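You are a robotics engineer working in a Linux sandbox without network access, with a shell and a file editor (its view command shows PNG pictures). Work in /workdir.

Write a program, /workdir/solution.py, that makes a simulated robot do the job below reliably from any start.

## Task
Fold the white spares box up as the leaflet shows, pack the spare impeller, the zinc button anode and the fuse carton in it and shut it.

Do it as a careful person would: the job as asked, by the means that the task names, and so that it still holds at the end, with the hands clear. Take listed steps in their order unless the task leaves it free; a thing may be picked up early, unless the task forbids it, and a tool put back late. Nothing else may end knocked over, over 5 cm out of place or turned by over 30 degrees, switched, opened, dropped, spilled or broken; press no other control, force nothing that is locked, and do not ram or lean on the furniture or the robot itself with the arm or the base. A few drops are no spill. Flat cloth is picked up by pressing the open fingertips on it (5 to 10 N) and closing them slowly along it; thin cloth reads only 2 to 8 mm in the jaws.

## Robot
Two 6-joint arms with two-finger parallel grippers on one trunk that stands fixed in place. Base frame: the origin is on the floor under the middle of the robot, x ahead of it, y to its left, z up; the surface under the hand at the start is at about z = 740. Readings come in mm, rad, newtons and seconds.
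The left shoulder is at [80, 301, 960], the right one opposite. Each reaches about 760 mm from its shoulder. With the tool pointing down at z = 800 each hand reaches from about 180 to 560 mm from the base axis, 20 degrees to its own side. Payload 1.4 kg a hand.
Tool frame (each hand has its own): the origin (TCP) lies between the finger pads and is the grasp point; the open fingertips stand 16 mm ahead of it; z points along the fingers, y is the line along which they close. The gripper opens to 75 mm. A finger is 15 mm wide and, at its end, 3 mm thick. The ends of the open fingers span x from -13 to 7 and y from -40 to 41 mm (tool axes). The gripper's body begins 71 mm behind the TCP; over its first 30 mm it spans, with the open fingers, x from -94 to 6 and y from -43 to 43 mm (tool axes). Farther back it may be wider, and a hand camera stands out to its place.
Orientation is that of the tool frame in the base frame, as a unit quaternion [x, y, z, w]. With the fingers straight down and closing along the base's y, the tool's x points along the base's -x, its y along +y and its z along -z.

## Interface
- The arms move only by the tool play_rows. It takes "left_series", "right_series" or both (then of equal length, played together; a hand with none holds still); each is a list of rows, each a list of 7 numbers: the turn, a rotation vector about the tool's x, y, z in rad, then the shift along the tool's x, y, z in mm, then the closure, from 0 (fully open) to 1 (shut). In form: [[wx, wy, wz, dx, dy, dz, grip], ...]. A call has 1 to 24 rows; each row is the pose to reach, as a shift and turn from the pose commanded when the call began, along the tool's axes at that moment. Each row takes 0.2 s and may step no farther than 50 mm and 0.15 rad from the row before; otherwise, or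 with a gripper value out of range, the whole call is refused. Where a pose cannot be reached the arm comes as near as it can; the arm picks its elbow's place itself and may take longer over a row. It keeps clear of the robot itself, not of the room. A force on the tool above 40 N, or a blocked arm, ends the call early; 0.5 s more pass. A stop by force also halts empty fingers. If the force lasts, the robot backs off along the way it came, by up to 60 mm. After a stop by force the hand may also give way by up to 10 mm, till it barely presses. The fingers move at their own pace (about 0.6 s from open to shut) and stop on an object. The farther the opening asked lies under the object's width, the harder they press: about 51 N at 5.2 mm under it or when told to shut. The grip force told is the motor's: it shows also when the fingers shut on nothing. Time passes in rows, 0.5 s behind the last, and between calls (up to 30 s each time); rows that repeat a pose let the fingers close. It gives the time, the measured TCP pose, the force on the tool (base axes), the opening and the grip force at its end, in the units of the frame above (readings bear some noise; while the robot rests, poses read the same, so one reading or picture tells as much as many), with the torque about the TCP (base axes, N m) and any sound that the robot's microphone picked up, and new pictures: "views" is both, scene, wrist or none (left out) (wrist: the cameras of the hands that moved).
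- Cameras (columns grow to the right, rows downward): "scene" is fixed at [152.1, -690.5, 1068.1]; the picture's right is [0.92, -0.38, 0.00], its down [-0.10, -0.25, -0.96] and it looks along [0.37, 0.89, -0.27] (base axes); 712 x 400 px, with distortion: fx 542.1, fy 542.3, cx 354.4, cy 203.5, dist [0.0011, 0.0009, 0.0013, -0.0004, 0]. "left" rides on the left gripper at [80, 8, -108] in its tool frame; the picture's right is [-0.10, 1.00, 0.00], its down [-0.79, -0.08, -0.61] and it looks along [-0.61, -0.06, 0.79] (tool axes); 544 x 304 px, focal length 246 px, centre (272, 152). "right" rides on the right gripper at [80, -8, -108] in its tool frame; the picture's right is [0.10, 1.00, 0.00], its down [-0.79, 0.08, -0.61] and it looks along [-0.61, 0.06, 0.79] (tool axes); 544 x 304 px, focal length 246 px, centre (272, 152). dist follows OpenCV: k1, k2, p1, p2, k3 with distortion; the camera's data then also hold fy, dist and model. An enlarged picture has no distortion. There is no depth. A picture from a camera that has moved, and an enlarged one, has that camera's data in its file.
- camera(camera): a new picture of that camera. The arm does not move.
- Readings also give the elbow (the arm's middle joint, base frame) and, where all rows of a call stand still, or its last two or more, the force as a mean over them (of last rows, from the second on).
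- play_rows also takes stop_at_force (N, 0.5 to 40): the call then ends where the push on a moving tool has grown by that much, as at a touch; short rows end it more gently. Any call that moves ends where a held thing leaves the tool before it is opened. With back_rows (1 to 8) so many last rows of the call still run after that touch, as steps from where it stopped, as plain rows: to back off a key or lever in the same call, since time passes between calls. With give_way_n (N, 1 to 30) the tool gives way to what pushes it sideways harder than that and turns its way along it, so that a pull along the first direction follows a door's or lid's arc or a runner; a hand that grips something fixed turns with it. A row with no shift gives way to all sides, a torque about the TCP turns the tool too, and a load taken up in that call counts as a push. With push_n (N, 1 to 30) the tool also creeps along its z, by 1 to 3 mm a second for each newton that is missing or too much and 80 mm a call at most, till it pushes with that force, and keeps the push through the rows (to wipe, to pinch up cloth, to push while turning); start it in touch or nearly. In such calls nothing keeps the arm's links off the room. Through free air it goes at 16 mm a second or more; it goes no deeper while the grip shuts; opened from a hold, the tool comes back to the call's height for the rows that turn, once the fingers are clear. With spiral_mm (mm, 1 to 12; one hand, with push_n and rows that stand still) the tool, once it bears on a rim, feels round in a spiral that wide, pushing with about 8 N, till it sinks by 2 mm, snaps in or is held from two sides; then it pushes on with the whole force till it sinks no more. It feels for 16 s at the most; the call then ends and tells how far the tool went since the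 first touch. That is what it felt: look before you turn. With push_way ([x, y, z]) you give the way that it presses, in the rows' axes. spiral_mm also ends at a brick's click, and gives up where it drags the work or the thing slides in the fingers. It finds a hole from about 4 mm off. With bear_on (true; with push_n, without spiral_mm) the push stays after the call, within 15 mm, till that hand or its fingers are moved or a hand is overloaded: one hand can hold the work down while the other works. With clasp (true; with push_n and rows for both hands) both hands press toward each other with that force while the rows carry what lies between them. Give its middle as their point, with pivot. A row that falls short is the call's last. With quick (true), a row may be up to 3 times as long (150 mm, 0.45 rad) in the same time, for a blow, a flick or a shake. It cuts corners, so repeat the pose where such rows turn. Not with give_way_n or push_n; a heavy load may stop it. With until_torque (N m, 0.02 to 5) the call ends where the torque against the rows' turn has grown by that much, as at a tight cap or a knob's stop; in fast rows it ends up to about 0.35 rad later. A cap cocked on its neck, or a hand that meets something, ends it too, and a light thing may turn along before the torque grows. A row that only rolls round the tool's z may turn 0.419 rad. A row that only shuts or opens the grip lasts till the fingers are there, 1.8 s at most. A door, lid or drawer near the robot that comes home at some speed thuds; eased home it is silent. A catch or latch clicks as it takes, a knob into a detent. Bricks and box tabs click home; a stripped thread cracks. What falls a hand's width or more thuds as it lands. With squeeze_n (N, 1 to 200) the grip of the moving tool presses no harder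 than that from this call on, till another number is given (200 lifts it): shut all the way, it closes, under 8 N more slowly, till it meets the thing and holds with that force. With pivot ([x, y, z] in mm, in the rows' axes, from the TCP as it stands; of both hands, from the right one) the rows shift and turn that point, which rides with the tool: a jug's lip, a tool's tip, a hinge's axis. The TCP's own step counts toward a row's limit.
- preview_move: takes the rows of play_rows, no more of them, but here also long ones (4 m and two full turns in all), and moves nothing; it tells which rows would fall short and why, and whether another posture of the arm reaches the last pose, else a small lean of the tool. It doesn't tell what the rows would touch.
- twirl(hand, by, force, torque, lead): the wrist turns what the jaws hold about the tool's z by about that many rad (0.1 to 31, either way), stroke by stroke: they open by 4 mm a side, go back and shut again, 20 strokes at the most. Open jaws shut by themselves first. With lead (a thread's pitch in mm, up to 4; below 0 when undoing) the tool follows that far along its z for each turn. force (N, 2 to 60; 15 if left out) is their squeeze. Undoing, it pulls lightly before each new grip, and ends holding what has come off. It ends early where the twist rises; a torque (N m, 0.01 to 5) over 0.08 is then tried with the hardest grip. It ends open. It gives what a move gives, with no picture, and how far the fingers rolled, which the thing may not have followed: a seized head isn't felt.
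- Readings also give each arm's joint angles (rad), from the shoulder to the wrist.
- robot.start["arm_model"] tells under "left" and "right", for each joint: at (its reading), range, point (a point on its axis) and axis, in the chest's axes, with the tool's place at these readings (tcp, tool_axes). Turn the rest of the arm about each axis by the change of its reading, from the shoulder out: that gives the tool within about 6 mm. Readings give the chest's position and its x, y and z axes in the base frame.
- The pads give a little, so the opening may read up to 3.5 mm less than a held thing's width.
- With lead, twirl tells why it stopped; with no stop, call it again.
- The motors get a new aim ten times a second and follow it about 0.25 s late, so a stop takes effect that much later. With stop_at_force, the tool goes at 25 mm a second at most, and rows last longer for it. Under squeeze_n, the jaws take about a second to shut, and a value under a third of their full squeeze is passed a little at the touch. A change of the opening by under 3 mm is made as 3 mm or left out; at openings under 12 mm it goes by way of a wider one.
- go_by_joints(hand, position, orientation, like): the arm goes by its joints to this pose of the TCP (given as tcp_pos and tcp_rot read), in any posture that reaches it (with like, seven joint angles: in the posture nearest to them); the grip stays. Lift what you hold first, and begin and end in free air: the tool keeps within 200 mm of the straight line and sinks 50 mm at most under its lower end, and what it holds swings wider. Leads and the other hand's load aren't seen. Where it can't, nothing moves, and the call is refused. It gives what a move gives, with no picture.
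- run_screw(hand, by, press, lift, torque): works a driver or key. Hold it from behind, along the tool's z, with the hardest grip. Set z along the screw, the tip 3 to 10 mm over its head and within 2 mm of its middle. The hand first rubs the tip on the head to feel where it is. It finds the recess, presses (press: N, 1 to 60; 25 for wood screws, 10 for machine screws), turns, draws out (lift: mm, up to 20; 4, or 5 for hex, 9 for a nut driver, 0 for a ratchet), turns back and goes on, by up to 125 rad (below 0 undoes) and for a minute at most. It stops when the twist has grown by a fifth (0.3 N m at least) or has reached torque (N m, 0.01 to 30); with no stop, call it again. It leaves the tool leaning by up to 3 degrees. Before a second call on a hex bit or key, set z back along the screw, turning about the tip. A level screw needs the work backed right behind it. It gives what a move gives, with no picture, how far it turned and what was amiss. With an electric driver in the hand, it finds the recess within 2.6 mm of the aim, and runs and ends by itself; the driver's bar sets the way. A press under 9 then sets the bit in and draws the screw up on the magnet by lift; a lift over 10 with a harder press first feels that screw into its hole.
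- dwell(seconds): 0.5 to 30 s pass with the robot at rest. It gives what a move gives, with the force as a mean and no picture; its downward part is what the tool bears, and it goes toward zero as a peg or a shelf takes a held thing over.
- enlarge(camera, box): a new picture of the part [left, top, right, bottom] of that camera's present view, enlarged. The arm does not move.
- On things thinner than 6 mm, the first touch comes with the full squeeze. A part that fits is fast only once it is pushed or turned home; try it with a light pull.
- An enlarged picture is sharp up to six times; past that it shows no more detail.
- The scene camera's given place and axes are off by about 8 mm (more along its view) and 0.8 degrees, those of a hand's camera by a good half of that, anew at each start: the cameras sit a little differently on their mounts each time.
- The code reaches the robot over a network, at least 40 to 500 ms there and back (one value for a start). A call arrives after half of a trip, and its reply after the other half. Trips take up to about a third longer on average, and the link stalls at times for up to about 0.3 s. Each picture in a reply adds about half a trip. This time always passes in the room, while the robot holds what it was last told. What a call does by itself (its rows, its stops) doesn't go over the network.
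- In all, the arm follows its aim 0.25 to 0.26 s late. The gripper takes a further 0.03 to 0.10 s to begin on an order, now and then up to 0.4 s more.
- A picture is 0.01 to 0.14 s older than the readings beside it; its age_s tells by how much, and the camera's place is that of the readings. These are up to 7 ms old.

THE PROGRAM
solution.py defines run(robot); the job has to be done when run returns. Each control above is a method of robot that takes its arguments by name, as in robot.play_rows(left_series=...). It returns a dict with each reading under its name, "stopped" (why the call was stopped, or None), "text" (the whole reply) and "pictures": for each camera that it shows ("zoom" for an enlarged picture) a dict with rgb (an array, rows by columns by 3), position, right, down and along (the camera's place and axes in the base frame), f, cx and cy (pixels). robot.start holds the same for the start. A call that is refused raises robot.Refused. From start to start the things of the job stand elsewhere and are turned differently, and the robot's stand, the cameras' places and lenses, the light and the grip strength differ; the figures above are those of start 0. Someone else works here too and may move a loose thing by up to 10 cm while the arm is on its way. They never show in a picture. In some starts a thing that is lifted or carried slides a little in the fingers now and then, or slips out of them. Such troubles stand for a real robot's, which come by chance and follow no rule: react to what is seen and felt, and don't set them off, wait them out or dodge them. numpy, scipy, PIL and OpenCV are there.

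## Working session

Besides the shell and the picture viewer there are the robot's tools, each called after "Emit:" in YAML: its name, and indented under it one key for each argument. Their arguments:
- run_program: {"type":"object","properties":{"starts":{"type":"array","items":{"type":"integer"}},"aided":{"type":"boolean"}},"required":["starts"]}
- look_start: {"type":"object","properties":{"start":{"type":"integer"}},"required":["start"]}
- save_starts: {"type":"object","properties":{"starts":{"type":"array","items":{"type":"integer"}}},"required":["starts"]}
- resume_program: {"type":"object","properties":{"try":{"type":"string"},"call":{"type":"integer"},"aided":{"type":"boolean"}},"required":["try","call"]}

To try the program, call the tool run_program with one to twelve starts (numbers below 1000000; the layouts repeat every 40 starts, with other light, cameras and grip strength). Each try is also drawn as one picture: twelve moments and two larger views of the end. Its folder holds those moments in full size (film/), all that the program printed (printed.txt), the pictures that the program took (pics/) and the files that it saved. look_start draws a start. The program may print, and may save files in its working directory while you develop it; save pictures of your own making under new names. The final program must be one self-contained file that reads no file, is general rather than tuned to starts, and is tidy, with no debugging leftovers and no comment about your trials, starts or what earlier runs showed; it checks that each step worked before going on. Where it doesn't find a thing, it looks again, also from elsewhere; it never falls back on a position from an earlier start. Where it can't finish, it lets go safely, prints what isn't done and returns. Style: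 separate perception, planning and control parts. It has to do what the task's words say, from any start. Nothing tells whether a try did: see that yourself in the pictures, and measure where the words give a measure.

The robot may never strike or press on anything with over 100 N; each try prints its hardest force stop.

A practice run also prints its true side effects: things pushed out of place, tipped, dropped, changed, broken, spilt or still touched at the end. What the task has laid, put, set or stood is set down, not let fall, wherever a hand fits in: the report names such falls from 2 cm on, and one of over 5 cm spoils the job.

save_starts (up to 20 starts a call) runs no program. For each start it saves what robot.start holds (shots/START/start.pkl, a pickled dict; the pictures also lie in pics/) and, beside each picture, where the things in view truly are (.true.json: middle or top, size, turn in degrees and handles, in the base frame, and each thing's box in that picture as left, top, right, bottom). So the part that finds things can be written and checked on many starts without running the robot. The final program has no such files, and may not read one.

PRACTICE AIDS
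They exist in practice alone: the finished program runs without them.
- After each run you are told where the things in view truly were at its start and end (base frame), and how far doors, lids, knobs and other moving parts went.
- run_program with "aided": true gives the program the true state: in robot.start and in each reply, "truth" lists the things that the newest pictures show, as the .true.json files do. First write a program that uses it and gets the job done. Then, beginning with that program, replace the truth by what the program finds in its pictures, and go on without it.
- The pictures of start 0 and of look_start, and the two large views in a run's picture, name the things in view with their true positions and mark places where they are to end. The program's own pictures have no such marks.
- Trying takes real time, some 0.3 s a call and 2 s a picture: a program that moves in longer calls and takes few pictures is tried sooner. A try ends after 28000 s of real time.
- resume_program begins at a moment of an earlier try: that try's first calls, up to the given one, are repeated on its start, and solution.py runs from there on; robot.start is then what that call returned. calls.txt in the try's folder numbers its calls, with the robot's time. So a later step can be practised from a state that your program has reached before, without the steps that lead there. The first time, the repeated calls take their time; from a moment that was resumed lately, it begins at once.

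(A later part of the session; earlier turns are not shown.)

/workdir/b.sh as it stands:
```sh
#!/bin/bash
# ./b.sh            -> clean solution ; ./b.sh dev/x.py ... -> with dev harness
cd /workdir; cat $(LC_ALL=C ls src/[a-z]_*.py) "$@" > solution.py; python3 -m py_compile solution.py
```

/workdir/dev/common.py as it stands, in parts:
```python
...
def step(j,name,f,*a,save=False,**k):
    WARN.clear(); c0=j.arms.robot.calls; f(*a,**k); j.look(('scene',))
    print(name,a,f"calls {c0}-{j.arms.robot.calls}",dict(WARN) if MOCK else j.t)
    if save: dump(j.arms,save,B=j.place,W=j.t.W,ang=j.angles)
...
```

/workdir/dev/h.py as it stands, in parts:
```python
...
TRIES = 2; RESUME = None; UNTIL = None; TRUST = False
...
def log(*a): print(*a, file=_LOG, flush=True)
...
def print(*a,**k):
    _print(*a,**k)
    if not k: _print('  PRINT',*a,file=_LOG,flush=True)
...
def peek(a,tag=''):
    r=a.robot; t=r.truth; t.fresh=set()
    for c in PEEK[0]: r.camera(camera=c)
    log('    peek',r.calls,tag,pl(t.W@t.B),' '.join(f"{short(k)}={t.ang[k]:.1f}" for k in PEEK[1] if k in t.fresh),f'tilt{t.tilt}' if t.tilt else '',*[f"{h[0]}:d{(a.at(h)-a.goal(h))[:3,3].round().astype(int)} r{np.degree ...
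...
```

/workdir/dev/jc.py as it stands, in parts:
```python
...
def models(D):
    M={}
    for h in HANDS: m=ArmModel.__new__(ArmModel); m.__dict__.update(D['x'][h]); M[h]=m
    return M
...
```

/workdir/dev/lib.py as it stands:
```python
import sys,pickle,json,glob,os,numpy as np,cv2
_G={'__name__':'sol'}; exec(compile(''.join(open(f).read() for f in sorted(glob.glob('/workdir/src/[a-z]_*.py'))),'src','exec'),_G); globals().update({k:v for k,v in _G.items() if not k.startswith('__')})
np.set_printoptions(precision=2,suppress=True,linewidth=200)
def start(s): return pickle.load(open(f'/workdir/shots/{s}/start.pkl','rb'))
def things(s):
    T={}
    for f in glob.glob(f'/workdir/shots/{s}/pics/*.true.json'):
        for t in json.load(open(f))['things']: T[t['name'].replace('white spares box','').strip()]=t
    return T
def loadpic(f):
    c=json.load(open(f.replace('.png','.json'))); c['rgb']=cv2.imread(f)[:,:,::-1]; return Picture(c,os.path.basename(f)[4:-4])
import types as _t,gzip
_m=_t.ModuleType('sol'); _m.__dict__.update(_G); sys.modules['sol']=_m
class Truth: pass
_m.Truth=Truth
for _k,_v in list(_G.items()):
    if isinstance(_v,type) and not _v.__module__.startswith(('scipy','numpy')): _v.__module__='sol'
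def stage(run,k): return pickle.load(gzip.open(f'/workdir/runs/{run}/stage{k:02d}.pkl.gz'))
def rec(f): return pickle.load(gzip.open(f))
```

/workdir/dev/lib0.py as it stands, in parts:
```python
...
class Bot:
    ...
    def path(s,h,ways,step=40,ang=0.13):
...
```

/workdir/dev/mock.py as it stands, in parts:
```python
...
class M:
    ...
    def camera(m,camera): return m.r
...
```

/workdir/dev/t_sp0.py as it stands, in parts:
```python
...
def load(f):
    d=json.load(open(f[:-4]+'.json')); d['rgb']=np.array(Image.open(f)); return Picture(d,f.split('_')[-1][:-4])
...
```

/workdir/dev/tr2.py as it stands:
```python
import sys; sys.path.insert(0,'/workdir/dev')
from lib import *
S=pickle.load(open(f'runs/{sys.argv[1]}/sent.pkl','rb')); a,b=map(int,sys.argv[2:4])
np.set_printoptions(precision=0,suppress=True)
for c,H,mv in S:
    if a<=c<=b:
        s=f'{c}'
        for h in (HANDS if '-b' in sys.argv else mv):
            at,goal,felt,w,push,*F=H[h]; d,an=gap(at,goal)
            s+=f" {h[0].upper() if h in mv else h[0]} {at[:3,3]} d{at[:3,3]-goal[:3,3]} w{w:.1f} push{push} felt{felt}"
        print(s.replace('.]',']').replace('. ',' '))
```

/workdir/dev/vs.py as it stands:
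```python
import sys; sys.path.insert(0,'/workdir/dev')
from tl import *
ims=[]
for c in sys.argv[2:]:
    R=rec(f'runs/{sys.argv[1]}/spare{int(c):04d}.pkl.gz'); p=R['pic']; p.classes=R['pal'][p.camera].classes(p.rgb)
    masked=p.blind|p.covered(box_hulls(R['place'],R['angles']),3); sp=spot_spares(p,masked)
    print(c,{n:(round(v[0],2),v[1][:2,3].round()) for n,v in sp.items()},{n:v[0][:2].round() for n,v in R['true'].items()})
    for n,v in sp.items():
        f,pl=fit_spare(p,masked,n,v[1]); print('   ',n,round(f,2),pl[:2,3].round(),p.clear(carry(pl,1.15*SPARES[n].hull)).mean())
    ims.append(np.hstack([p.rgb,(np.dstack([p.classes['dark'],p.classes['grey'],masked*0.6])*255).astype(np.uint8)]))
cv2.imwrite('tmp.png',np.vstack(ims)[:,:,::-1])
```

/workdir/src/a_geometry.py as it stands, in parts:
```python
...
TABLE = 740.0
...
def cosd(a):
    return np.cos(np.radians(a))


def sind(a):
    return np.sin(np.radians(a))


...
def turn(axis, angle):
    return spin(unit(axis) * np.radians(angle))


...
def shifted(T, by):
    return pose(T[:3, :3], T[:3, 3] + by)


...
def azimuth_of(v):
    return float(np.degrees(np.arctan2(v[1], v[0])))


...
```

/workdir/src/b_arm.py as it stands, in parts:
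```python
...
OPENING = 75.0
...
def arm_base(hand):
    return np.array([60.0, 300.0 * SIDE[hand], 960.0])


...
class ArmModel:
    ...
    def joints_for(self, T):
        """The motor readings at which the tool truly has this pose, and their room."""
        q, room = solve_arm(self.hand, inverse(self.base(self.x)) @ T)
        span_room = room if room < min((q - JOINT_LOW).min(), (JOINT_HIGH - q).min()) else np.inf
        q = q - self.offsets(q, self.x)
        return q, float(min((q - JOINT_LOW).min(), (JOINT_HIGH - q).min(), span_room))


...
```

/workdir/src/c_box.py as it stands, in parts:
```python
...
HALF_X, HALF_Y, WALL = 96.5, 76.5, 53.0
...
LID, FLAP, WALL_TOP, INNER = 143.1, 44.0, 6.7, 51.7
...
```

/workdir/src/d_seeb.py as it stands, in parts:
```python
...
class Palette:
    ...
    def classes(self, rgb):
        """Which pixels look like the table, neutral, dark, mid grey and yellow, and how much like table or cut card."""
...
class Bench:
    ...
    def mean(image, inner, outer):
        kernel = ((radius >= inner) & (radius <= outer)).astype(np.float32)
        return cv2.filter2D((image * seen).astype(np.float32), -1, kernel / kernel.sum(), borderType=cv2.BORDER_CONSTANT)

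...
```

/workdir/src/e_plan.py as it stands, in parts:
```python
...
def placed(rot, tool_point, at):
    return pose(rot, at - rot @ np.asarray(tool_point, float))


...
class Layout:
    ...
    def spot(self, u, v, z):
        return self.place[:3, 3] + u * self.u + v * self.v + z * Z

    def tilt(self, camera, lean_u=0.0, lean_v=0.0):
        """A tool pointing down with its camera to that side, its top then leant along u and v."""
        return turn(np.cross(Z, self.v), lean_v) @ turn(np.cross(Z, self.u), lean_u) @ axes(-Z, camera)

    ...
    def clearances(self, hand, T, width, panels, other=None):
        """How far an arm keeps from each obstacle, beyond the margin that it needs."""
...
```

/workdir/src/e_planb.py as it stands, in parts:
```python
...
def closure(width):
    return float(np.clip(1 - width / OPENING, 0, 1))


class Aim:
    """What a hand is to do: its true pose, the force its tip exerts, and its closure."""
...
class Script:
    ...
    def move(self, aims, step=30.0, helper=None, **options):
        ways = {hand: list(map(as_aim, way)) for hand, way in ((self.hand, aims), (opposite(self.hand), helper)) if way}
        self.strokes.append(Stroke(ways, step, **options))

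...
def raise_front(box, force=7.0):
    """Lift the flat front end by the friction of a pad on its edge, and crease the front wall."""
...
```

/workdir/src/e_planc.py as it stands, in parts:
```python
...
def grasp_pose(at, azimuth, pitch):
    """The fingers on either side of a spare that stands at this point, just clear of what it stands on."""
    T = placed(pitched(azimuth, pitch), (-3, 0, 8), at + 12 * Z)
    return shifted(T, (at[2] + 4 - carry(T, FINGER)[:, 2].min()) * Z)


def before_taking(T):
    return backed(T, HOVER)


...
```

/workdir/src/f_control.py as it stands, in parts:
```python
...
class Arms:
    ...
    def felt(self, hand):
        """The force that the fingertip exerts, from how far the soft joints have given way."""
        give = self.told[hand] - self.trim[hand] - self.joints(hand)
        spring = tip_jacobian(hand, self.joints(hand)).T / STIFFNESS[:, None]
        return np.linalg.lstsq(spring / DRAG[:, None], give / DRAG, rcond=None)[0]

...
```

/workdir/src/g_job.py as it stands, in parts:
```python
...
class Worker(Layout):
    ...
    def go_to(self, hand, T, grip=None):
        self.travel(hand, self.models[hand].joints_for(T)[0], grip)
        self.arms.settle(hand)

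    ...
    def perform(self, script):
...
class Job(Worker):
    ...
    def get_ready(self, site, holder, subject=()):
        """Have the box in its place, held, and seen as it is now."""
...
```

```bash
cd /workdir && python3 dev/tr2.py 077_start138 270 279 2>&1 | cut -c1-200; python3 dev/tr2.py 077_start138 341 349 2>&1 | cut -c1-200; grep -n "raise_front" runs/077_start139/log.txt runs/077_start133/log.txt; grep calibrate runs/077_start138/log.txt
```

```text
270 L [396 219 793] d[-0  2 -1] w40.0 push[0 0 0] felt[-0 -0 -1]
271 L [396 218 793] d[-1  1 -1] w40.0 push[0 0 0] felt[ 0 -0 -1]
272 L [396 218 793] d[-0  1 -0] w40.0 push[0 0 0] felt[ 0 -0 -2]
273 L [398 212 770] d[ 2 -2  2] w40.0 push[0 0 0] felt[-0 -0 -3]
274 L [399 200 759] d[ 3 -3  1] w40.6 push[ 0 -7 -2] felt[ 0 -7 -4]
275 L [398 189 800] d[ 2 -4  7] w40.4 push[ 0 -7  1] felt[ 0 -6 -1]
276 L [402 156 836] d[  5 -21  10] w40.0 push[ 0 -4  1] felt[0 0 0]
277 L [398  93 860] d[  1 -12   7] w40.0 push[ 0 -2  0] felt[ 0 -0 -2]
278 L [398 166 880] d[ 1 -3  4] w40.0 push[0 0 0] felt[0 1 1]
279 L [342 113 876] d[-0 -3  4] w75.0 push[0 0 0] felt[ 0 -0 -2]
341 L [398 213 794] d[ 2 -0  1] w40.0 push[0 0 0] felt[ 0 -0 -1]
342 L [395 214 791] d[-1  1 -2] w40.0 push[0 0 0] felt[-0  0  1]
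343 L [394 214 792] d[-2  1 -1] w40.0 push[0 0 0] felt[-0  0  1]
344 L [396 209 770] d[-0 -1  1] w40.0 push[0 0 0] felt[-0 -0 -2]
345 L [395 195 759] d[-1 -3  1] w40.8 push[ -0 -10  -2] felt[-0 -9 -2]
346 L [397 154 804] d[  1 -34  11] w40.0 push[-0 -7  1] felt[ 0 -1  2]
347 L [398 151 835] d[  2 -21   9] w40.0 push[-0 -4  1] felt[-0  1  2]
348 L [394  88 860] d[ -2 -12   7] w40.0 push[-0 -2  0] felt[-0  1  0]
349 L [394 162 880] d[-2 -2  4] w40.0 push[0 0 0] felt[-0  1  2]
runs/077_start139/log.txt:73:  script raise_front 283-291 w39.9
runs/077_start133/log.txt:73:  script raise_front 285-292 w39.8
  calibrate left 3-16 (351,73,-155.1) true (362,74,-154.4) misfit 1.02 tips True
  calibrate right 26-44 (349,71,-155.3) true (362,74,-154.4) misfit 0.88 tips True
  calibrate left 94-109 (394,38,-177.1) true (407,41,-176.2) misfit 0.98 tips True
  calibrate right 109-125 (394,37,-177.0) true (407,41,-176.2) misfit 0.96 tips True
```

```bash
cd /workdir && python3 dev/vs.py 077_start132 423 417 2>&1 | cut -c1-200; for r in 077_start139:283:291 077_start133:285:292; do IFS=: read a b c <<< $r; python3 dev/tr2.py $a $((c-5)) $c | cut -c1-120; echo; done
```

```text
423 {} {'impeller': array([384., 154.]), 'anode': array([463., 146.]), 'carton': array([ 525., -411.])}
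417 {'carton': (1.0, array([ 520., -410.]))} {'impeller': array([384., 154.]), 'anode': array([463., 146.]), 'carton': array([ 525., -411.])}
    carton 0.94 [ 526. -413.] 1.0
286 L [417 195 769] d[-3  1  1] w39.9 push[0 0 0] felt[ 0 -0 -3]
287 L [415 182 758] d[-3 -1 -0] w40.3 push[-1 -7 -2] felt[-1 -7 -3]
288 L [413 173 797] d[-3 -1  5] w40.3 push[-1 -7  1] felt[-0 -7  0]
289 L [410 157 831] d[-4 -1  5] w40.3 push[-1 -4  1] felt[ 0 -4  1]
290 L [399  89 855] d[-3  3  1] w39.9 push[-0 -2  0] felt[-0 -3 -0]
291 L [411 152 875] d[-1  3 -1] w39.9 push[0 0 0] felt[0 0 2]

287 L [426 198 772] d[ 1 -2  4] w39.8 push[0 0 0] felt[-0 -1 -2]
288 L [424 188 758] d[-0 -1 -0] w40.2 push[-0 -7 -2] felt[-0 -7 -2]
289 L [425 176 800] d[ 0 -2  8] w40.2 push[-0 -7  1] felt[ 0 -7 -1]
290 L [424 161 832] d[ 0 -2  6] w39.8 push[-0 -4  1] felt[ 0 -4  1]
291 L [424  90 855] d[ 1 -0  2] w39.8 push[-0 -2  0] felt[-0 -2  0]
292 L [425 155 877] d[1 0 2] w39.8 push[0 0 0] felt[0 0 3]
```

View /workdir/tmp.png

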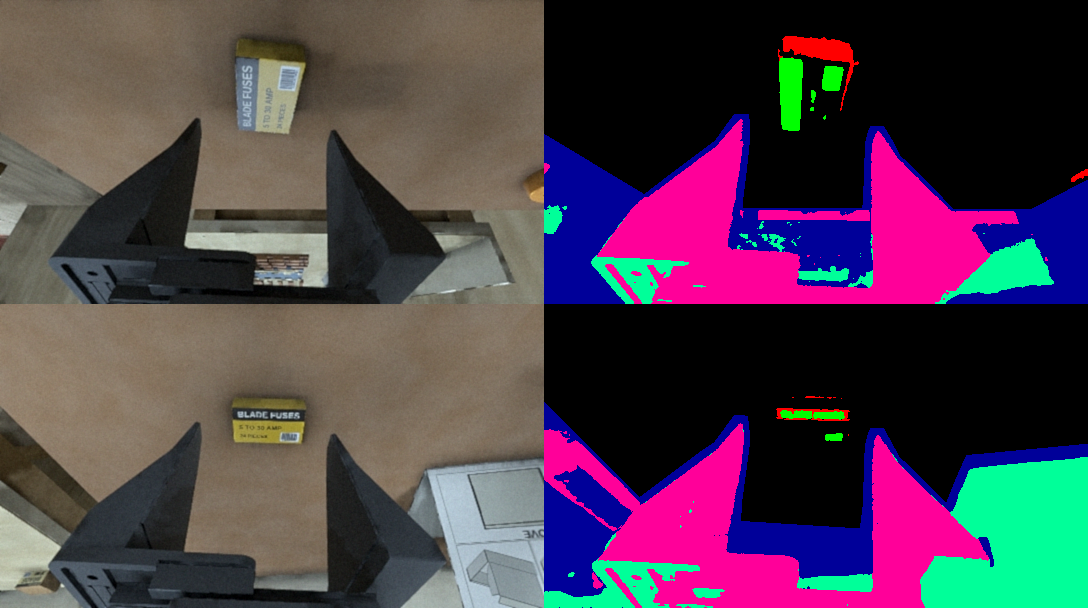

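```bash
cd /workdir && sed -n '1,/^class Bench/p' src/d_seeb.py; grep -n "SPARES" -A6 src/c_box.py | head -30; cat > /tmp/t1.py <<'EOF'
import sys; sys.path.insert(0,'/workdir/dev')
from tl import *
R=rec('runs/077_start132/spare0423.pkl.gz'); p=R['pic']; pal=R['pal'][p.camera]; c=pal.classes(p.rgb)
print(vars(pal))
for xy in [(270,95),(285,110),(244,90),(270,48),(200,60),(330,60)]: print(xy,p.rgb[xy[1]-2:xy[1]+3,xy[0]-2:xy[0]+3].reshape(-1,3).mean(0),{k:int(v[xy[1],xy[0]]) for k,v in c.items()})
EOF
python3 /tmp/t1.py
```

```text
def log_colour(rgb):
    """For each pixel: red against green, green against blue, and brightness, all as logarithms."""
    g = np.log(cv2.GaussianBlur(rgb, (0, 0), 0.8).astype(np.float32) + 4)
    return np.dstack([g[..., 0] - g[..., 1], g[..., 1] - g[..., 2], g.mean(-1)])


class Palette:
    """How one camera renders the white card and the table, learnt from pictures of the flat blank."""

    def __init__(self, pictures, place):
        rim, outward = BLANK_RIM
        around = rim + 22 * outward - CARD * Z

        def colour(points):
            points = carry(place, points)
            return np.median(np.vstack([sample(log_colour(p.rgb), p.project(points)[0])[p.clear(points)] for p in pictures]), 0)

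        self.white, self.table = colour(rim - 15 * outward), colour(around[~on_blank(around, 12)])

    def classes(self, rgb):
        """Which pixels look like the table, neutral, dark, mid grey and yellow, and how much like table or cut card."""
        colour = log_colour(rgb)
        red, yellow = np.moveaxis((colour - self.white)[..., :2], -1, 0)
        warm = (red + yellow) / (self.table - self.white)[:2].sum()
        hue = cv2.GaussianBlur(yellow - red - warm * ((self.table - self.white) @ (-1, 1, 0)), (0, 0), 1.5)
        level = colour[..., 2] - self.table[2]
        neutral = (np.abs(warm) < 0.45) & (np.abs(hue) < 0.2)
        streak = cv2.morphologyEx(warm.clip(0) - 0.7 * level, cv2.MORPH_TOPHAT, np.ones((7, 7), np.uint8))
        olive = 5 * (hue - 0.03).clip(0)  # shaded card takes on the tint of the walls
        brown = np.maximum((warm - olive - 0.25) / 0.45, (streak - 0.1) / 0.4).clip(0, 1).astype(np.float32)
        table = (warm > 0.55) & (warm < 1.6) & (np.abs(hue) < 0.06) & (level > -1.0)
        return {"brown": brown, "table": table, "bare": np.abs(hue) < 0.035, "neutral": neutral, "dark": (level < -0.5) & ~table,
                "grey": neutral & (level > -0.5), "yellow": (yellow > 0.45) & (hue > 0.3)}


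class Bench:
163:SPARES = {"impeller": Spare(drum(24, 24, 22), "dark", 26, 49, 20, (-38, 27)),
164-          "anode": Spare(drum(23, 19, 20) + 2 * Z, "grey", 24, 47, 40, (38, 27)),
165-          "carton": Spare(box_surface((-37.5, -22.5, 0), (37.5, 22.5, 20), 80), "yellow", 44, 45, 14, (0, -31))}
{'white': array([-0.12, -0.07,  5.2 ], dtype=float32), 'table': array([0.12, 0.16, 4.63], dtype=float32)}
(270, 95) [134.32 142.28 136.44] {'brown': 0, 'table': 0, 'bare': 0, 'neutral': 1, 'dark': 0, 'grey': 1, 'yellow': 0}
(285, 110) [158.84 163.2  141.04] {'brown': 0, 'table': 0, 'bare': 0, 'neutral': 0, 'dark': 0, 'grey': 0, 'yellow': 0}
(244, 90) [124.64 141.76 159.12] {'brown': 0, 'table': 0, 'bare': 1, 'neutral': 1, 'dark': 0, 'grey': 1, 'yellow': 0}
(270, 48) [69.   61.04 25.96] {'brown': 0, 'table': 0, 'bare': 0, 'neutral': 0, 'dark': 1, 'grey': 0, 'yellow': 1}
(200, 60) [103.72  92.76  79.92] {'brown': 1, 'table': 1, 'bare': 1, 'neutral': 0, 'dark': 0, 'grey': 0, 'yellow': 0}
(330, 60) [71.16 60.12 47.24] {'brown': 1, 'table': 1, 'bare': 1, 'neutral': 0, 'dark': 0, 'grey': 0, 'yellow': 0}
```

```bash
cd /workdir && cat > dev/r.py <<'EOF'
RESUME=[('077_start138',9)]; TRIES=1; UNTIL=10
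def _fold(j,step,again):
    a,h=j.arms,j.front_hand
    j.get_ready(step.site, step.holder, step.ranges)
    s=raise_front(j)
    s.strokes=s.strokes[:4]
    PEEK[:]=[['scene'],['front','top','inner'],[h]]; SPLIT[0]=2
    j.perform(s)
Job.fold=_fold
EOF
./b.sh dev/h.py dev/r.py
cat > /tmp/t2.py <<'EOF'
import sys; sys.path.insert(0,'/workdir/dev')
from lib import *
j,calls,truth=stage('077_start140',16)
at=np.array([216,423,TABLE]); j.spares.pop('anode',None)
m=j.models['left']
for pitch in (-20,-10,0,10,20,30,41):
    row=[]
    for a in range(-180,180,20):
        T=grasp_pose(at,azimuth_of(arm_base('left')-at)+a,pitch)
        out=[]
        for A in (T,before_taking(T)):
            room=np.degrees(m.joints_for(A)[1]); c=j.clearances('left',A,OPENING,{}); c.pop('table')
            out.append(('J',4*(room-2)) if room<2 else min(((k[0],v) for k,v in c.items()),key=lambda kv:kv[1]))
        k,v=min(out,key=lambda kv:kv[1]); row.append(f"{k}{max(v,-99):.0f}".rjust(5))
    print(str(pitch).rjust(3),*row)
import pickle
L=pickle.load(open('layouts.pkl','rb'))
print(type(L), L[0] if isinstance(L,list) else L[0])
EOF
python3 /tmp/t2.py
```

```text
-20  J-99  J-99  b-49  b-30  b-20   b-5   b-0    b1    b0    b0   b-7  b-22  b-34  b-40  b-42  b-55  b-56  J-99
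-10  J-99  J-99  J-36  b-32  b-25  b-12  b-12  b-12  b-12  b-12  b-14  b-29  b-34  b-39  b-42  b-52  J-16  J-99
  0  J-99  J-99  J-69  b-34  b-30  b-20  b-23  b-23  b-23  b-23  b-23  b-34  b-34  b-41  b-47  b-51  J-51  J-99
 10  J-99  J-99  J-99  J-27  b-36  b-29  b-28  b-40  b-40  b-40  b-40  b-36  b-34  b-40  b-50  b-54  J-90  J-99
 20  J-99  J-99  J-99  J-70  b-41  b-37  b-34  b-55  b-55  b-55  b-53  b-38  b-34  b-41  b-51  J-54  J-99  J-99
 30  J-99  J-99  J-99  J-99  J-45  b-43  b-44  b-56  b-56  b-56  b-55  b-39  b-34  b-39  b-40  J-93  J-99  J-99
 41  J-99  J-99  J-99  J-99  J-94  b-40  b-55  b-53  J-28  J-42  J-30  b-44  b-34  b-35  J-79  J-99  J-99  J-99
<class 'dict'> {'B': array([[ -0.96,   0.28,   0.  , 339.  ],
       [ -0.28,  -0.96,   0.  , 159.  ],
       [  0.  ,   0.  ,   1.  , 740.  ],
       [  0.  ,   0.  ,   0.  ,   1.  ]]), 'L': array([[  1.  ,  -0.07,   0.  , 545.  ],
       [  0.07,   1.  ,   0.  , 170.  ],
       [  0.  ,   0.  ,   1.  , 740.  ],
       [  0.  ,   0.  ,   0.  ,   1.  ]]), 'o': (0, np.float64(184.0), np.float64(-356.0), np.float64(809.0)), 'items': {'carton': array([[   0.91,   -0.42,    0.  ,  620.  ],
       [   0.42,    0.91,    0.  , -159.  ],
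       [   0.  ,    0.  ,    1.  ,  740.  ],
       [   0.  ,    0.  ,    0.  ,    1.  ]]), 'impeller': array([[  0.97,  -0.26,   0.  , 280.  ],
       [  0.26,   0.97,   0.  , 553.  ],
       [  0.  ,   0.  ,   1.  , 740.  ],
       [  0.  ,   0.  ,   0.  ,   1.  ]]), 'anode': array([[  0.28,   0.96,   0.  , 557.  ],
       [ -0.96,   0.28,   0.  , 515.  ],
       [  0.  ,   0.  ,   1.  , 740.  ],
       [  0.  ,   0.  ,   0.  ,   1.  ]])}}
```

Emit:
resume_program:
  try: "077_start138"
  call: 260
  aided: true

```text
start 138: the program ran to its end; ended at 822 s after 33 calls; force stops 0; side effects: spares box is still touched; picture: runs/078_start138/film.png
truly, at the start (base frame, mm): white spares box middle [362.0, 74.0, 741.0], turned -154.0 degrees; spare impeller middle [548.0, 431.0, 751.0], turned 5.0 degrees; white spares box inside top [363.0, 72.0, 743.0], turned -154.0 degrees; zinc button anode middle [349.0, 401.0, 750.0], turned -58.0 degrees; fuse carton middle [312.0, -291.0, 750.0], turned 34.0 degrees; white spares box right back ear middle [296.0, -72.0, 741.0], turned to 0.0 degrees (shut 90.0, open 0.0); white spares box right side middle [251.0, 21.0, 741.0], turned to 0.0 degrees (shut 90.0, open 0.0); white spares box right lid wing middle [349.0, -159.0, 741.0], turned to 0.0 degrees (shut 90.0, open 0.0); white spares box back wall middle [407.0, -19.0, 741.0], turned to -0.0 degrees (shut 90.0, open 0.0); white spares box inner wall middle [292.0, 220.0, 741.0], turned to -0.0 degrees (shut 90.0, open 0.0); white spares box wall top middle [305.0, 194.0, 741.0], turned to -0.0 degrees (shut 90.0, open 0.0); white spares box lid middle [449.0, -108.0, 741.0], turned to 0.0 degrees (shut 90.0, open 0.0); white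 spares box front wall middle [318.0, 167.0, 741.0], turned to -0.0 degrees (shut 90.0, open 0.0); white spares box right front ear middle [207.0, 113.0, 741.0], turned to -0.0 degrees (shut 90.0, open 0.0); white spares box left front ear middle [429.0, 219.0, 741.0], turned to -0.0 degrees (shut 90.0, open 0.0); white spares box lid flap middle [490.0, -192.0, 741.0], turned to 0.0 degrees (shut 90.0, open 0.0)
truly, at the end (base frame, mm): white spares box middle [411.0, 37.0, 741.0], turned -179.0 degrees; spare impeller middle [548.0, 431.0, 751.0], turned 5.0 degrees; white spares box inside top [411.0, 36.0, 743.0], turned -179.0 degrees; zinc button anode middle [349.0, 401.0, 750.0], turned -58.0 degrees; fuse carton middle [320.0, -474.0, 750.0], turned -37.0 degrees; white spares box back wall middle [413.0, -66.0, 741.0], turned to 0.2 degrees (shut 90.0, open 0.0); white spares box right back ear middle [344.0, -38.0, 769.0], turned to 87.5 degrees (shut 90.0, open 0.0); white spares box left back ear middle [481.0, -36.0, 769.0], turned to 86.8 degrees (shut 90.0, open 0.0); white spares box wall top middle [409.0, 171.0, 742.0], turned to 0.2 degrees (shut 90.0, open 0.0); white spares box front wall middle [410.0, 141.0, 742.0], turned to 0.1 degrees (shut 90.0, open 0.0); white spares box inner wall middle [409.0, 200.0, 742.0], turned to 0.3 degrees (shut 90.0, open 0.0); white spares box left front ear middle [479.0, 113.0, 769.0], turned to 86.6 degrees (shut 90.0, open 0.0); white spares box right front ear middle [342.0, 111.0, 769.0], turned to 86.4 degrees (shut 90.0, open 0.0); white spares box right side middle [314.0, 36.0, 768.0], turned to 87.3 degrees (shut 90.0, open 0.0); white spares box left side middle [509.0, 39.0, 768.0], turned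 to 87.9 degrees (shut 90.0, open 0.0); white spares box lid middle [414.0, -164.0, 742.0], turned to -0.2 degrees (shut 90.0, open 0.0)
truly, parts that move: white spares box right back ear turns from 90 (shut) to 0 (open) degrees: 0 at the start, -25.5 to 146.6 on the way, 87.5 at the end; white spares box right side turns from 90 (shut) to 0 (open) degrees: 0 at the start, 0 to 145.4 on the way, 87.3 at the end; white spares box right lid wing turns from 90 (shut) to 0 (open) degrees: 0 at the start, 0 to 0.5 on the way, 0.3 at the end; white spares box back wall turns from 90 (shut) to 0 (open) degrees: -0 at the start, -0.9 to 2.1 on the way, 0.2 at the end; white spares box inner wall turns from 90 (shut) to 0 (open) degrees: -0 at the start, -0.1 to 10 on the way, 0.3 at the end; white spares box wall top turns from 90 (shut) to 0 (open) degrees: -0 at the start, -0 to 10.9 on the way, 0.2 at the end; white spares box lid turns from 90 (shut) to 0 (open) degrees: 0 at the start, -0.2 to 0.1 on the way, -0.2 at the end; white spares box front wall turns from 90 (shut) to 0 (open) degrees: -0 at the start, -0.1 to 11.9 on the way, 0.1 at the end
```

```bash
cd /workdir && cat runs/078_start138/log.txt | cut -c1-160; cat > /tmp/t3.py <<'EOF'
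import pickle,numpy as np
L=pickle.load(open('/workdir/layouts.pkl','rb'))
for k,v in L.items():
    for n,T in v['items'].items():
        p=T[:2,3]; d=min(np.hypot(p[0]-80,abs(p[1])-301),999)
        if p[0]<275 or d>560: print(k,n,p,round(d),np.round(v['o'],0))
EOF
python3 /tmp/t3.py
```

```text
resumed /workdir/runs/077_start138/stage09.pkl.gz
  sites tray (400,40,180.0)=24 | lid (358,20,180.0)=24 | wing+ (456,140,180.0)=24 | wing- (456,140,168.0)=24 | flap (456,140,-174.0)=24 | shut (414,100,-174.0)=
STAGE 10 raise the front wall call 260 clock 772 13:48:20
  script hold_floor 261-267 w0.0
   hold reads [ 1.   1.5 18. ] -> [ 1.   1.5 18. ] push [  0.   0. -22.]
  look 269 l1 (399,35,-179.5) mis 0.95 d0.9 f=0 [2s] err(-1.0,0.4,0.2) f:0/0
    peek 275  (398,35,-179.8) f=0.0 top=0.6 in=-0.1  l:d[ 3 -2  4] r[0 0 0] f[ 0 -1 -4] w40.0 g0
    peek 277  (398,35,-179.8) f=0.0 top=0.6 in=-0.1  l:d[ 0 -1  0] r[0 0 0] f[ 0  0 -4] w40.0 g0
    peek 279  (398,35,-179.8) f=-0.0 top=0.4 in=-0.1  l:d[ 1 -3  0] r[0 0 0] f[ 0 -7 -3] w40.6 g4
    peek 281  (398,34,-179.8) f=5.5 top=3.8 in=3.3  l:d[ 2 -2  7] r[0 0 1] f[ 0 -7 -1] w40.4 g3
    peek 283  (398,34,-179.8) f=8.4 top=7.4 in=6.7  l:d[ 2 -3  7] r[1 0 0] f[ 1 -7 -2] w40.4 g3
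    peek 285  (398,34,-179.8) f=11.9 top=10.9 in=10.0  l:d[ 1 -4  7] r[1 0 0] f[ 1 -7 -2] w40.4 g2
    peek 287  (398,34,-179.9) f=0.1 top=0.2 in=0.3  l:d[  6 -30  12] r[ 6 -1  1] f[ 0 -1 -1] w40.0 g0
    peek 289  (398,34,-179.9) f=0.1 top=0.2 in=0.3  l:d[  7 -28  12] r[ 6 -1  1] f[0 0 0] w40.0 g0
    peek 291  (398,34,-179.9) f=0.1 top=0.2 in=0.3  l:d[  5 -23  12] r[ 5 -1  1] f[0 0 0] w40.0 g0
    peek 293  (398,34,-179.9) f=0.1 top=0.2 in=0.3  l:d[  5 -20  11] r[ 5 -1  1] f[0 0 0] w40.0 g0
  script raise_front 269-293 w40.0
  saved 10 293
1 impeller [671. 283.] 591 [   0.  177. -424.  531.]
3 anode [648. 288.] 568 [   0.  228. -544.  571.]
6 carton [ 259. -348.] 185 [   0.  138. -631.  649.]
6 impeller [265. 420.] 220 [   0.  138. -631.  649.]
7 impeller [236. 454.] 219 [  26.  172. -753.  382.]
14 impeller [250. 466.] 237 [-60. -97. 113. 613.]
15 impeller [251. 411.] 203 [  60.  104. -847.  -17.]
19 impeller [658. 338.] 579 [-54.  49.  76. 576.]
20 anode [224. 421.] 187 [   0.   19. -504.  586.]
21 impeller [639. 418.] 571 [   0.  329. -544.  701.]
23 anode [721. 238.] 644 [   0.  277. -558.  897.]
24 anode [667. 449.] 605 [   0.  276. -301.  794.]
26 impeller [646. 432.] 581 [   0.  272. -424.  751.]
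29 anode [572. -13.] 570 [ -44.  137. -361.  739.]
33 anode [663. 465.] 606 [   0.  232. -530.  750.]
```

```bash
cd /workdir && cat > dev/r.py <<'EOF'
RESUME=[('077_start138',9)]; TRIES=1; UNTIL=10
def _fold(j,step,again):
    a,h=j.arms,j.front_hand
    j.get_ready(step.site, step.holder, step.ranges)
    length,v=WALL+WALL_TOP+INNER,j.v
    def P(r,k,lean,pitch=0,yaw=0,u=0):
        rot=turn(Z,yaw)@j.tilt(-j.u,pitch,lean)
        tip=(6*np.sign(-rot[2,0])*(pitch!=0),20*np.sign(rot[:,1]@v),16)
        return placed(rot,tip,j.spot(u,HALF_Y+r*cosd(k),r*sind(k)))
    def pk(tag):
        PEEK[:]=[['scene'],['front','top','inner'],[h]]; peek(a,tag); PEEK[:]=[]
    j.go_to(h,shifted(P(length+9,0,8),20*Z),closure(40))
    for lean,down,pitch,yaw in ((8,2,0,0),(0,2,0,0),(-4,2,0,0),(3,6,0,0),(0,6,0,0),(0,3,10,0),(0,3,-10,0),(-3,3,15,0),(5,3,15,0)):
        log('variant',lean,down,pitch,yaw)
        Q=lambda r,k,l:P(r,k,l,pitch,yaw)
        s=Q(length+9,0,lean)
        a.move({h:[shifted(s,10*Z),shifted(s,3*Z),Aim(s,-2*Z),Aim(Q(length,0,lean),-down*Z-v),Aim(Q(length-2,0,lean),-down*Z-7*v)]},5)
        a.move({h:[Aim(Q(length-3,k,l),-7*v+f*Z) for k,l,f in((0,lean,0),(3,lean,0.5),(6,max(lean,3),0.5),(9,10,0.5),(12,20,0.5),(12,28,0.5))]},5); pk('up')
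        a.move({h:[Aim(Q(length-3,12,28),-n*v+1.0*Z) for n in(5,4,3,2,2)]},5); pk('eased')
        a.move({h:[Q(length+3,6,20),Q(length+12,5,10)]},8)
Job.fold=_fold
EOF
./b.sh dev/h.py dev/r.py
```

```text
(no output)
```

Emit:
resume_program:
  try: "077_start138"
  call: 260
  aided: true

```text
start 138: the program ran to its end; ended at 904 s after 66 calls; force stops 0; side effects: spares box is still touched; picture: runs/079_start138/film.png
truly, at the start (base frame, mm): white spares box middle [362.0, 74.0, 741.0], turned -154.0 degrees; spare impeller middle [548.0, 431.0, 751.0], turned 5.0 degrees; white spares box inside top [363.0, 72.0, 743.0], turned -154.0 degrees; zinc button anode middle [349.0, 401.0, 750.0], turned -58.0 degrees; fuse carton middle [312.0, -291.0, 750.0], turned 34.0 degrees; white spares box right back ear middle [296.0, -72.0, 741.0], turned to 0.0 degrees (shut 90.0, open 0.0); white spares box right side middle [251.0, 21.0, 741.0], turned to 0.0 degrees (shut 90.0, open 0.0); white spares box right lid wing middle [349.0, -159.0, 741.0], turned to 0.0 degrees (shut 90.0, open 0.0); white spares box back wall middle [407.0, -19.0, 741.0], turned to -0.0 degrees (shut 90.0, open 0.0); white spares box inner wall middle [292.0, 220.0, 741.0], turned to -0.0 degrees (shut 90.0, open 0.0); white spares box wall top middle [305.0, 194.0, 741.0], turned to -0.0 degrees (shut 90.0, open 0.0); white spares box lid middle [449.0, -108.0, 741.0], turned to 0.0 degrees (shut 90.0, open 0.0); white spares box front wall middle [318.0, 167.0, 741.0], turned to -0.0 degrees (shut 90.0, open 0.0); white spares box right front ear middle [207.0, 113.0, 741.0], turned to -0.0 degrees (shut 90.0, open 0.0); white spares box left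 front ear middle [429.0, 219.0, 741.0], turned to -0.0 degrees (shut 90.0, open 0.0); white spares box lid flap middle [490.0, -192.0, 741.0], turned to 0.0 degrees (shut 90.0, open 0.0)
truly, at the end (base frame, mm): white spares box middle [411.0, 36.0, 741.0], turned -179.0 degrees; spare impeller middle [548.0, 431.0, 751.0], turned 5.0 degrees; white spares box inside top [411.0, 34.0, 743.0], turned -179.0 degrees; zinc button anode middle [349.0, 401.0, 750.0], turned -58.0 degrees; fuse carton middle [320.0, -474.0, 750.0], turned -37.0 degrees; white spares box inner wall middle [409.0, 199.0, 742.0], turned to 0.2 degrees (shut 90.0, open 0.0); white spares box back wall middle [413.0, -67.0, 742.0], turned to 0.2 degrees (shut 90.0, open 0.0); white spares box wall top middle [409.0, 169.0, 742.0], turned to 0.0 degrees (shut 90.0, open 0.0); white spares box right back ear middle [344.0, -40.0, 769.0], turned to 87.5 degrees (shut 90.0, open 0.0); white spares box left back ear middle [480.0, -38.0, 769.0], turned to 86.7 degrees (shut 90.0, open 0.0); white spares box front wall middle [409.0, 139.0, 742.0], turned to -0.0 degrees (shut 90.0, open 0.0); white spares box right side middle [313.0, 35.0, 768.0], turned to 87.2 degrees (shut 90.0, open 0.0); white spares box left side middle [509.0, 38.0, 768.0], turned to 87.8 degrees (shut 90.0, open 0.0); white spares box right front ear middle [341.0, 110.0, 769.0], turned to 86.4 degrees (shut 90.0, open 0.0); white spares box left front ear middle [478.0, 112.0, 769.0], turned to 86.6 degrees (shut 90.0, open 0.0); white spares box lid middle [414.0, -165.0, 742.0], turned to -0.2 degrees (shut 90.0, open 0.0)
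truly, parts that move: white spares box right back ear turns from 90 (shut) to 0 (open) degrees: 0 at the start, 0 to 87.6 on the way, 87.5 at the end; white spares box right side turns from 90 (shut) to 0 (open) degrees: 0 at the start, 0 to 87.4 on the way, 87.2 at the end; white spares box right lid wing turns from 90 (shut) to 0 (open) degrees: 0 at the start, 0 to 0.3 on the way, 0.3 at the end; white spares box back wall turns from 90 (shut) to 0 (open) degrees: -0 at the start, -0.1 to 0.2 on the way, 0.2 at the end; white spares box inner wall turns from 90 (shut) to 0 (open) degrees: -0 at the start, -0.1 to 6.4 on the way, 0.2 at the end; white spares box wall top turns from 90 (shut) to 0 (open) degrees: -0 at the start, -0.1 to 7 on the way, 0 at the end; white spares box lid turns from 90 (shut) to 0 (open) degrees: 0 at the start, -0.2 to 0 on the way, -0.2 at the end; white spares box front wall turns from 90 (shut) to 0 (open) degrees: -0 at the start, -0 to 8.3 on the way, -0 at the end
```

```bash
cd /workdir && cat runs/079_start138/log.txt | cut -c1-160 | tail -n +6
```

```text
  look 268 l1 (399,35,-179.5) mis 1.00 d0.9 f=0 [2s] err(-0.6,0.4,0.3) f:0/0
variant 8 2 0 0
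    peek 275 up (398,35,-179.8) f=-0.0 top=-0.1 in=0.1  l:d[ -2 -28  15] r[6 1 1] f[ 1 -1  0] w40.0 g0
    peek 277 eased (398,35,-179.8) f=-0.0 top=-0.1 in=0.1  l:d[  0 -12   7] r[3 0 1] f[0 1 0] w40.0 g0
variant 0 2 0 0
    peek 281 up (398,34,-179.8) f=-0.0 top=-0.1 in=0.1  l:d[  0 -29  14] r[7 1 1] f[0 0 0] w40.0 g0
    peek 283 eased (398,34,-179.8) f=-0.0 top=-0.1 in=0.1  l:d[  1 -12   7] r[3 0 1] f[ 0  0 -1] w40.0 g0
variant -4 2 0 0
    peek 287 up (398,34,-179.8) f=-0.0 top=-0.1 in=0.1  l:d[  0 -30  14] r[7 1 1] f[0 0 0] w40.0 g0
    peek 289 eased (398,34,-179.8) f=-0.0 top=-0.1 in=0.1  l:d[  0 -13   7] r[3 0 1] f[0 1 0] w40.0 g0
variant 3 6 0 0
    peek 293 up (398,34,-179.8) f=7.7 top=7.0 in=6.4  l:d[-1 -4  5] r[1 0 0] f[ 1 -7  0] w40.4 g3
    peek 295 eased (398,34,-179.8) f=-0.0 top=0.1 in=0.2  l:d[ 1 -5  6] r[2 0 0] f[ 0 -2 -2] w40.0 g0
variant 0 6 0 0
    peek 299 up (398,33,-179.9) f=-0.0 top=-0.1 in=0.1  l:d[ -1 -29  14] r[7 1 1] f[0 0 0] w40.0 g0
    peek 301 eased (398,33,-179.9) f=-0.0 top=-0.1 in=0.1  l:d[  1 -12   7] r[3 0 1] f[ 0  0 -1] w40.0 g0
variant 0 3 10 0
    peek 305 up (398,33,-179.9) f=0.0 top=-0.1 in=0.1  l:d[  0 -29  14] r[7 0 1] f[0 0 0] w40.0 g0
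    peek 307 eased (398,33,-179.9) f=0.0 top=-0.1 in=0.1  l:d[ -2 -12   8] r[3 1 0] f[0 0 0] w40.0 g0
variant 0 3 -10 0
    peek 311 up (398,33,-179.9) f=-0.0 top=-0.1 in=0.1  l:d[ -3 -30  15] r[7 1 1] f[0 1 1] w40.0 g0
    peek 313 eased (398,33,-179.9) f=-0.0 top=-0.1 in=0.1  l:d[  0 -13   6] r[4 0 1] f[ 0  1 -1] w40.0 g0
variant -3 3 15 0
    peek 317 up (398,33,-179.9) f=-0.0 top=-0.0 in=0.0  l:d[  0 -30  14] r[6 0 0] f[0 1 1] w40.0 g0
    peek 319 eased (398,33,-179.8) f=-0.0 top=-0.0 in=0.0  l:d[ -2 -12   8] r[3 1 0] f[0 0 0] w40.0 g0
variant 5 3 15 0
    peek 323 up (398,32,-179.9) f=8.3 top=7.0 in=6.3  l:d[ 1 -5  7] r[1 0 0] f[ 0 -7 -1] w40.4 g3
    peek 325 eased (398,32,-179.9) f=-0.0 top=0.0 in=0.2  l:d[ 0 -9  8] r[3 0 0] f[ 0 -1 -1] w40.0 g0
  saved 10 326
```

```bash
cd /workdir && cat > dev/r.py <<'EOF'
RESUME=[('077_start138',9)]; TRIES=1; UNTIL=10
def _fold(j,step,again):
    a,h=j.arms,j.front_hand
    j.get_ready(step.site, step.holder, step.ranges)
    length,v=WALL+WALL_TOP+INNER,j.v
    def P(r,k,lean,pitch=0,yaw=0,u=0):
        rot=turn(Z,yaw)@j.tilt(-j.u,pitch,lean)
        tip=(6*np.sign(-rot[2,0])*(pitch!=0),20*np.sign(rot[:,1]@v),16)
        return placed(rot,tip,j.spot(u,HALF_Y+r*cosd(k),r*sind(k)))
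    def pk():
        t=a.robot.truth; a.robot.camera(camera='scene'); return t.ang['front'],t.ang['front']+t.ang['top']+t.ang['inner'],-a.felt(h)@v
    j.go_to(h,shifted(P(length+9,0,8),20*Z),closure(40))
    for lean,down,pitch,end in ((8,2,0,3),(8,15,0,3),(3,15,0,3),(3,15,0,15),(8,2,0,-8),(8,15,20,3),(8,15,20,15),(14,15,20,14),(20,15,20,20),(5,25,20,5)):
        Q=lambda r,k,l:P(r,k,l,pitch)
        s=Q(length+9,0,lean)
        a.move({h:[shifted(s,10*Z),shifted(s,3*Z),Aim(s,-2*Z),Aim(Q(length,0,lean),-2*Z-v),Aim(Q(length-1,0,lean),-2*Z-3*v),Aim(Q(length-1,0,lean),-down*Z-3*v),Aim(Q(length-2,0,lean),-down*Z-7*v),Aim(Q(length-2,0,lean),-2*Z-7*v)]},5)
        a.move({h:[Aim(Q(length-3,k,lean+(end-lean)*k/9),-7*v) for k in(0,3,6,9,9)]},5); out=[pk()]
        for n in(5,3.5,2.5,1.5,0.7):
            if out[-1][0]<2: break
            a.move({h:[Aim(Q(length-3,9,end),-n*v)]*2},5); out.append(pk())
        log('variant',lean,down,pitch,end,' | '.join('f%.1f s%.0f N%.1f'%o for o in out))
        a.move({h:[Q(length+3,6,10),Q(length+12,5,10)]},8)
Job.fold=_fold
EOF
./b.sh dev/h.py dev/r.py
```

```text
(no output)
```

Emit:
resume_program:
  try: "077_start138"
  call: 260
  aided: true

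```text
start 138: the program ran to its end; ended at 966 s after 138 calls; force stops 0; side effects: spares box is still touched; picture: runs/080_start138/film.png
truly, at the start (base frame, mm): white spares box middle [362.0, 74.0, 741.0], turned -154.0 degrees; spare impeller middle [548.0, 431.0, 751.0], turned 5.0 degrees; white spares box inside top [363.0, 72.0, 743.0], turned -154.0 degrees; zinc button anode middle [349.0, 401.0, 750.0], turned -58.0 degrees; fuse carton middle [312.0, -291.0, 750.0], turned 34.0 degrees; white spares box right back ear middle [296.0, -72.0, 741.0], turned to 0.0 degrees (shut 90.0, open 0.0); white spares box right side middle [251.0, 21.0, 741.0], turned to 0.0 degrees (shut 90.0, open 0.0); white spares box right lid wing middle [349.0, -159.0, 741.0], turned to 0.0 degrees (shut 90.0, open 0.0); white spares box back wall middle [407.0, -19.0, 741.0], turned to -0.0 degrees (shut 90.0, open 0.0); white spares box inner wall middle [292.0, 220.0, 741.0], turned to -0.0 degrees (shut 90.0, open 0.0); white spares box wall top middle [305.0, 194.0, 741.0], turned to -0.0 degrees (shut 90.0, open 0.0); white spares box lid middle [449.0, -108.0, 741.0], turned to 0.0 degrees (shut 90.0, open 0.0); white spares box front wall middle [318.0, 167.0, 741.0], turned to -0.0 degrees (shut 90.0, open 0.0); white spares box right front ear middle [207.0, 113.0, 741.0], turned to -0.0 degrees (shut 90.0, open 0.0); white spares box left front ear middle [429.0, 219.0, 741.0], turned to -0.0 degrees (shut 90.0, open 0.0); white spares box lid flap middle [490.0, -192.0, 741.0], turned to 0.0 degrees (shut 90.0, open 0.0)
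truly, at the end (base frame, mm): white spares box middle [411.0, 34.0, 741.0], turned -179.0 degrees; spare impeller middle [548.0, 431.0, 751.0], turned 5.0 degrees; white spares box inside top [411.0, 32.0, 743.0], turned -179.0 degrees; zinc button anode middle [349.0, 401.0, 750.0], turned -58.0 degrees; fuse carton middle [320.0, -474.0, 750.0], turned -37.0 degrees; white spares box inner wall middle [409.0, 196.0, 742.0], turned to 0.0 degrees (shut 90.0, open 0.0); white spares box back wall middle [412.0, -70.0, 742.0], turned to 0.2 degrees (shut 90.0, open 0.0); white spares box wall top middle [409.0, 167.0, 742.0], turned to -0.0 degrees (shut 90.0, open 0.0); white spares box right back ear middle [343.0, -42.0, 769.0], turned to 87.4 degrees (shut 90.0, open 0.0); white spares box left back ear middle [480.0, -40.0, 769.0], turned to 86.6 degrees (shut 90.0, open 0.0); white spares box front wall middle [410.0, 137.0, 742.0], turned to -0.0 degrees (shut 90.0, open 0.0); white spares box right side middle [313.0, 33.0, 768.0], turned to 87.2 degrees (shut 90.0, open 0.0); white spares box left side middle [509.0, 35.0, 768.0], turned to 87.8 degrees (shut 90.0, open 0.0); white spares box right front ear middle [342.0, 108.0, 769.0], turned to 86.3 degrees (shut 90.0, open 0.0); white spares box left front ear middle [478.0, 109.0, 769.0], turned to 86.5 degrees (shut 90.0, open 0.0); white spares box lid middle [413.0, -168.0, 742.0], turned to -0.3 degrees (shut 90.0, open 0.0)
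truly, parts that move: white spares box right back ear turns from 90 (shut) to 0 (open) degrees: 0 at the start, 0 to 87.6 on the way, 87.4 at the end; white spares box right side turns from 90 (shut) to 0 (open) degrees: 0 at the start, 0 to 87.4 on the way, 87.2 at the end; white spares box right lid wing turns from 90 (shut) to 0 (open) degrees: 0 at the start, 0 to 0.3 on the way, 0.3 at the end; white spares box back wall turns from 90 (shut) to 0 (open) degrees: -0 at the start, -0.1 to 0.3 on the way, 0.2 at the end; white spares box inner wall turns from 90 (shut) to 0 (open) degrees: -0 at the start, -0.1 to 4.1 on the way, 0 at the end; white spares box wall top turns from 90 (shut) to 0 (open) degrees: -0 at the start, -0 to 4.6 on the way, -0 at the end; white spares box lid turns from 90 (shut) to 0 (open) degrees: 0 at the start, -0.3 to 0 on the way, -0.3 at the end; white spares box front wall turns from 90 (shut) to 0 (open) degrees: -0 at the start, -0 to 7.7 on the way, -0 at the end
```

```bash
cd /workdir && cat runs/080_start138/log.txt | cut -c1-200 | tail -n +6
```

```text
  look 268 l1 (400,35,-179.5) mis 0.96 d0.9 f=0 [2s] err(-1.6,0.3,0.3) f:0/0
variant 8 2 0 3 f6.3 s15 N6.5 | f6.4 s15 N4.7 | f6.5 s15 N3.2 | f6.5 s15 N2.4 | f6.5 s15 N1.6 | f6.4 s15 N0.9
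variant 8 15 0 3 f6.0 s14 N6.3 | f6.3 s15 N4.5 | f6.4 s15 N3.1 | f6.4 s15 N2.3 | f6.5 s15 N1.3 | f6.4 s15 N0.6
variant 3 15 0 3 f5.7 s13 N6.2 | f5.8 s13 N4.4 | f6.1 s13 N3.0 | f6.2 s13 N2.2 | f-0.0 s2 N0.7
variant 3 15 0 15 f5.8 s13 N6.2 | f5.8 s13 N4.2 | f5.7 s13 N2.8 | f5.6 s13 N1.7 | f5.5 s13 N0.9 | f-0.0 s2 N0.1
variant 8 2 0 -8 f6.1 s14 N6.1 | f6.2 s14 N4.3 | f6.1 s14 N2.9 | f5.7 s14 N2.0 | f5.6 s14 N1.1 | f-0.0 s2 N0.5
variant 8 15 20 3 f5.8 s13 N5.7 | f6.5 s14 N3.9 | f6.8 s14 N2.7 | f6.8 s14 N1.8 | f0.1 s2 N0.8
variant 8 15 20 15 f6.0 s14 N5.8 | f6.2 s14 N4.0 | f6.5 s14 N2.6 | f6.6 s14 N1.7 | f6.5 s14 N0.9 | f-0.0 s2 N0.4
variant 14 15 20 14 f6.3 s13 N6.2 | f7.0 s14 N4.3 | f7.7 s15 N3.0 | f7.2 s15 N2.1 | f7.3 s15 N1.2 | f7.0 s14 N0.5
variant 20 15 20 20 f6.5 s14 N6.0 | f6.8 s14 N4.1 | f6.9 s14 N2.9 | f7.4 s15 N2.1 | f6.5 s14 N1.0 | f0.1 s2 N0.3
variant 5 25 20 5 f-0.0 s0 N0.4
  saved 10 398
```

```bash
cd /workdir && cat > dev/r.py <<'EOF'
RESUME=[('077_start138',9)]; TRIES=1; UNTIL=10
def _fold(j,step,again):
    a,h=j.arms,j.front_hand
    j.get_ready(step.site, step.holder, step.ranges)
    length,v=WALL+WALL_TOP+INNER,j.v
    def P(r,k,lean,pitch=0,yaw=0,u=0):
        rot=turn(Z,yaw)@j.tilt(-j.u,pitch,lean)
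        tip=(6*np.sign(-rot[2,0])*(pitch!=0),20*np.sign(rot[:,1]@v),16)
        return placed(rot,tip,j.spot(u,HALF_Y+r*cosd(k),r*sind(k)))
    def pk():
        t=a.robot.truth; a.robot.camera(camera='scene'); return t.ang['front'],t.ang['front']+t.ang['top']+t.ang['inner'],-a.felt(h)@v
    j.go_to(h,shifted(P(length+9,0,8),20*Z),closure(40))
    for lean,down,pitch,N in ((8,2,0,7),(8,2,0,4),(8,12,0,7),(8,12,0,4),(3,2,0,4),(3,12,0,4),(14,2,0,4),(14,12,0,4),(8,2,20,4),(8,12,20,4),(14,12,20,4),(8,12,-20,4)):
        Q=lambda r,k,l:P(r,k,l,pitch)
        s=Q(length+9,0,lean)
        a.move({h:[shifted(s,10*Z),shifted(s,3*Z),Aim(s,-2*Z),Aim(Q(length,0,lean),-2*Z-v),Aim(Q(length-1,0,lean),-2*Z-3*v),Aim(Q(length-1,0,lean),-down*Z-3*v),Aim(Q(length-2,0,lean),-down*Z-N*v),Aim(Q(length-2,0,lean),-2*Z-N*v)]},5)
        a.move({h:[Aim(Q(length-3,k,lean),-N*v) for k in(0,3,6,9,12,12)]},5); out=[(lean,*pk())]
        for l in(15,22,29,36,43):
            if out[-1][1]<2: break
            a.move({h:[Aim(Q(length-3,12,l),-7*v)]*2},5); out.append((l,*pk()))
        log('variant',lean,down,pitch,N,' | '.join('L%d f%.1f s%.0f N%.1f'%o for o in out))
        a.move({h:[Q(length+3,6,10),Q(length+12,5,10)]},8)
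Job.fold=_fold
EOF
./b.sh dev/h.py dev/r.py
```

```text
(no output)
```

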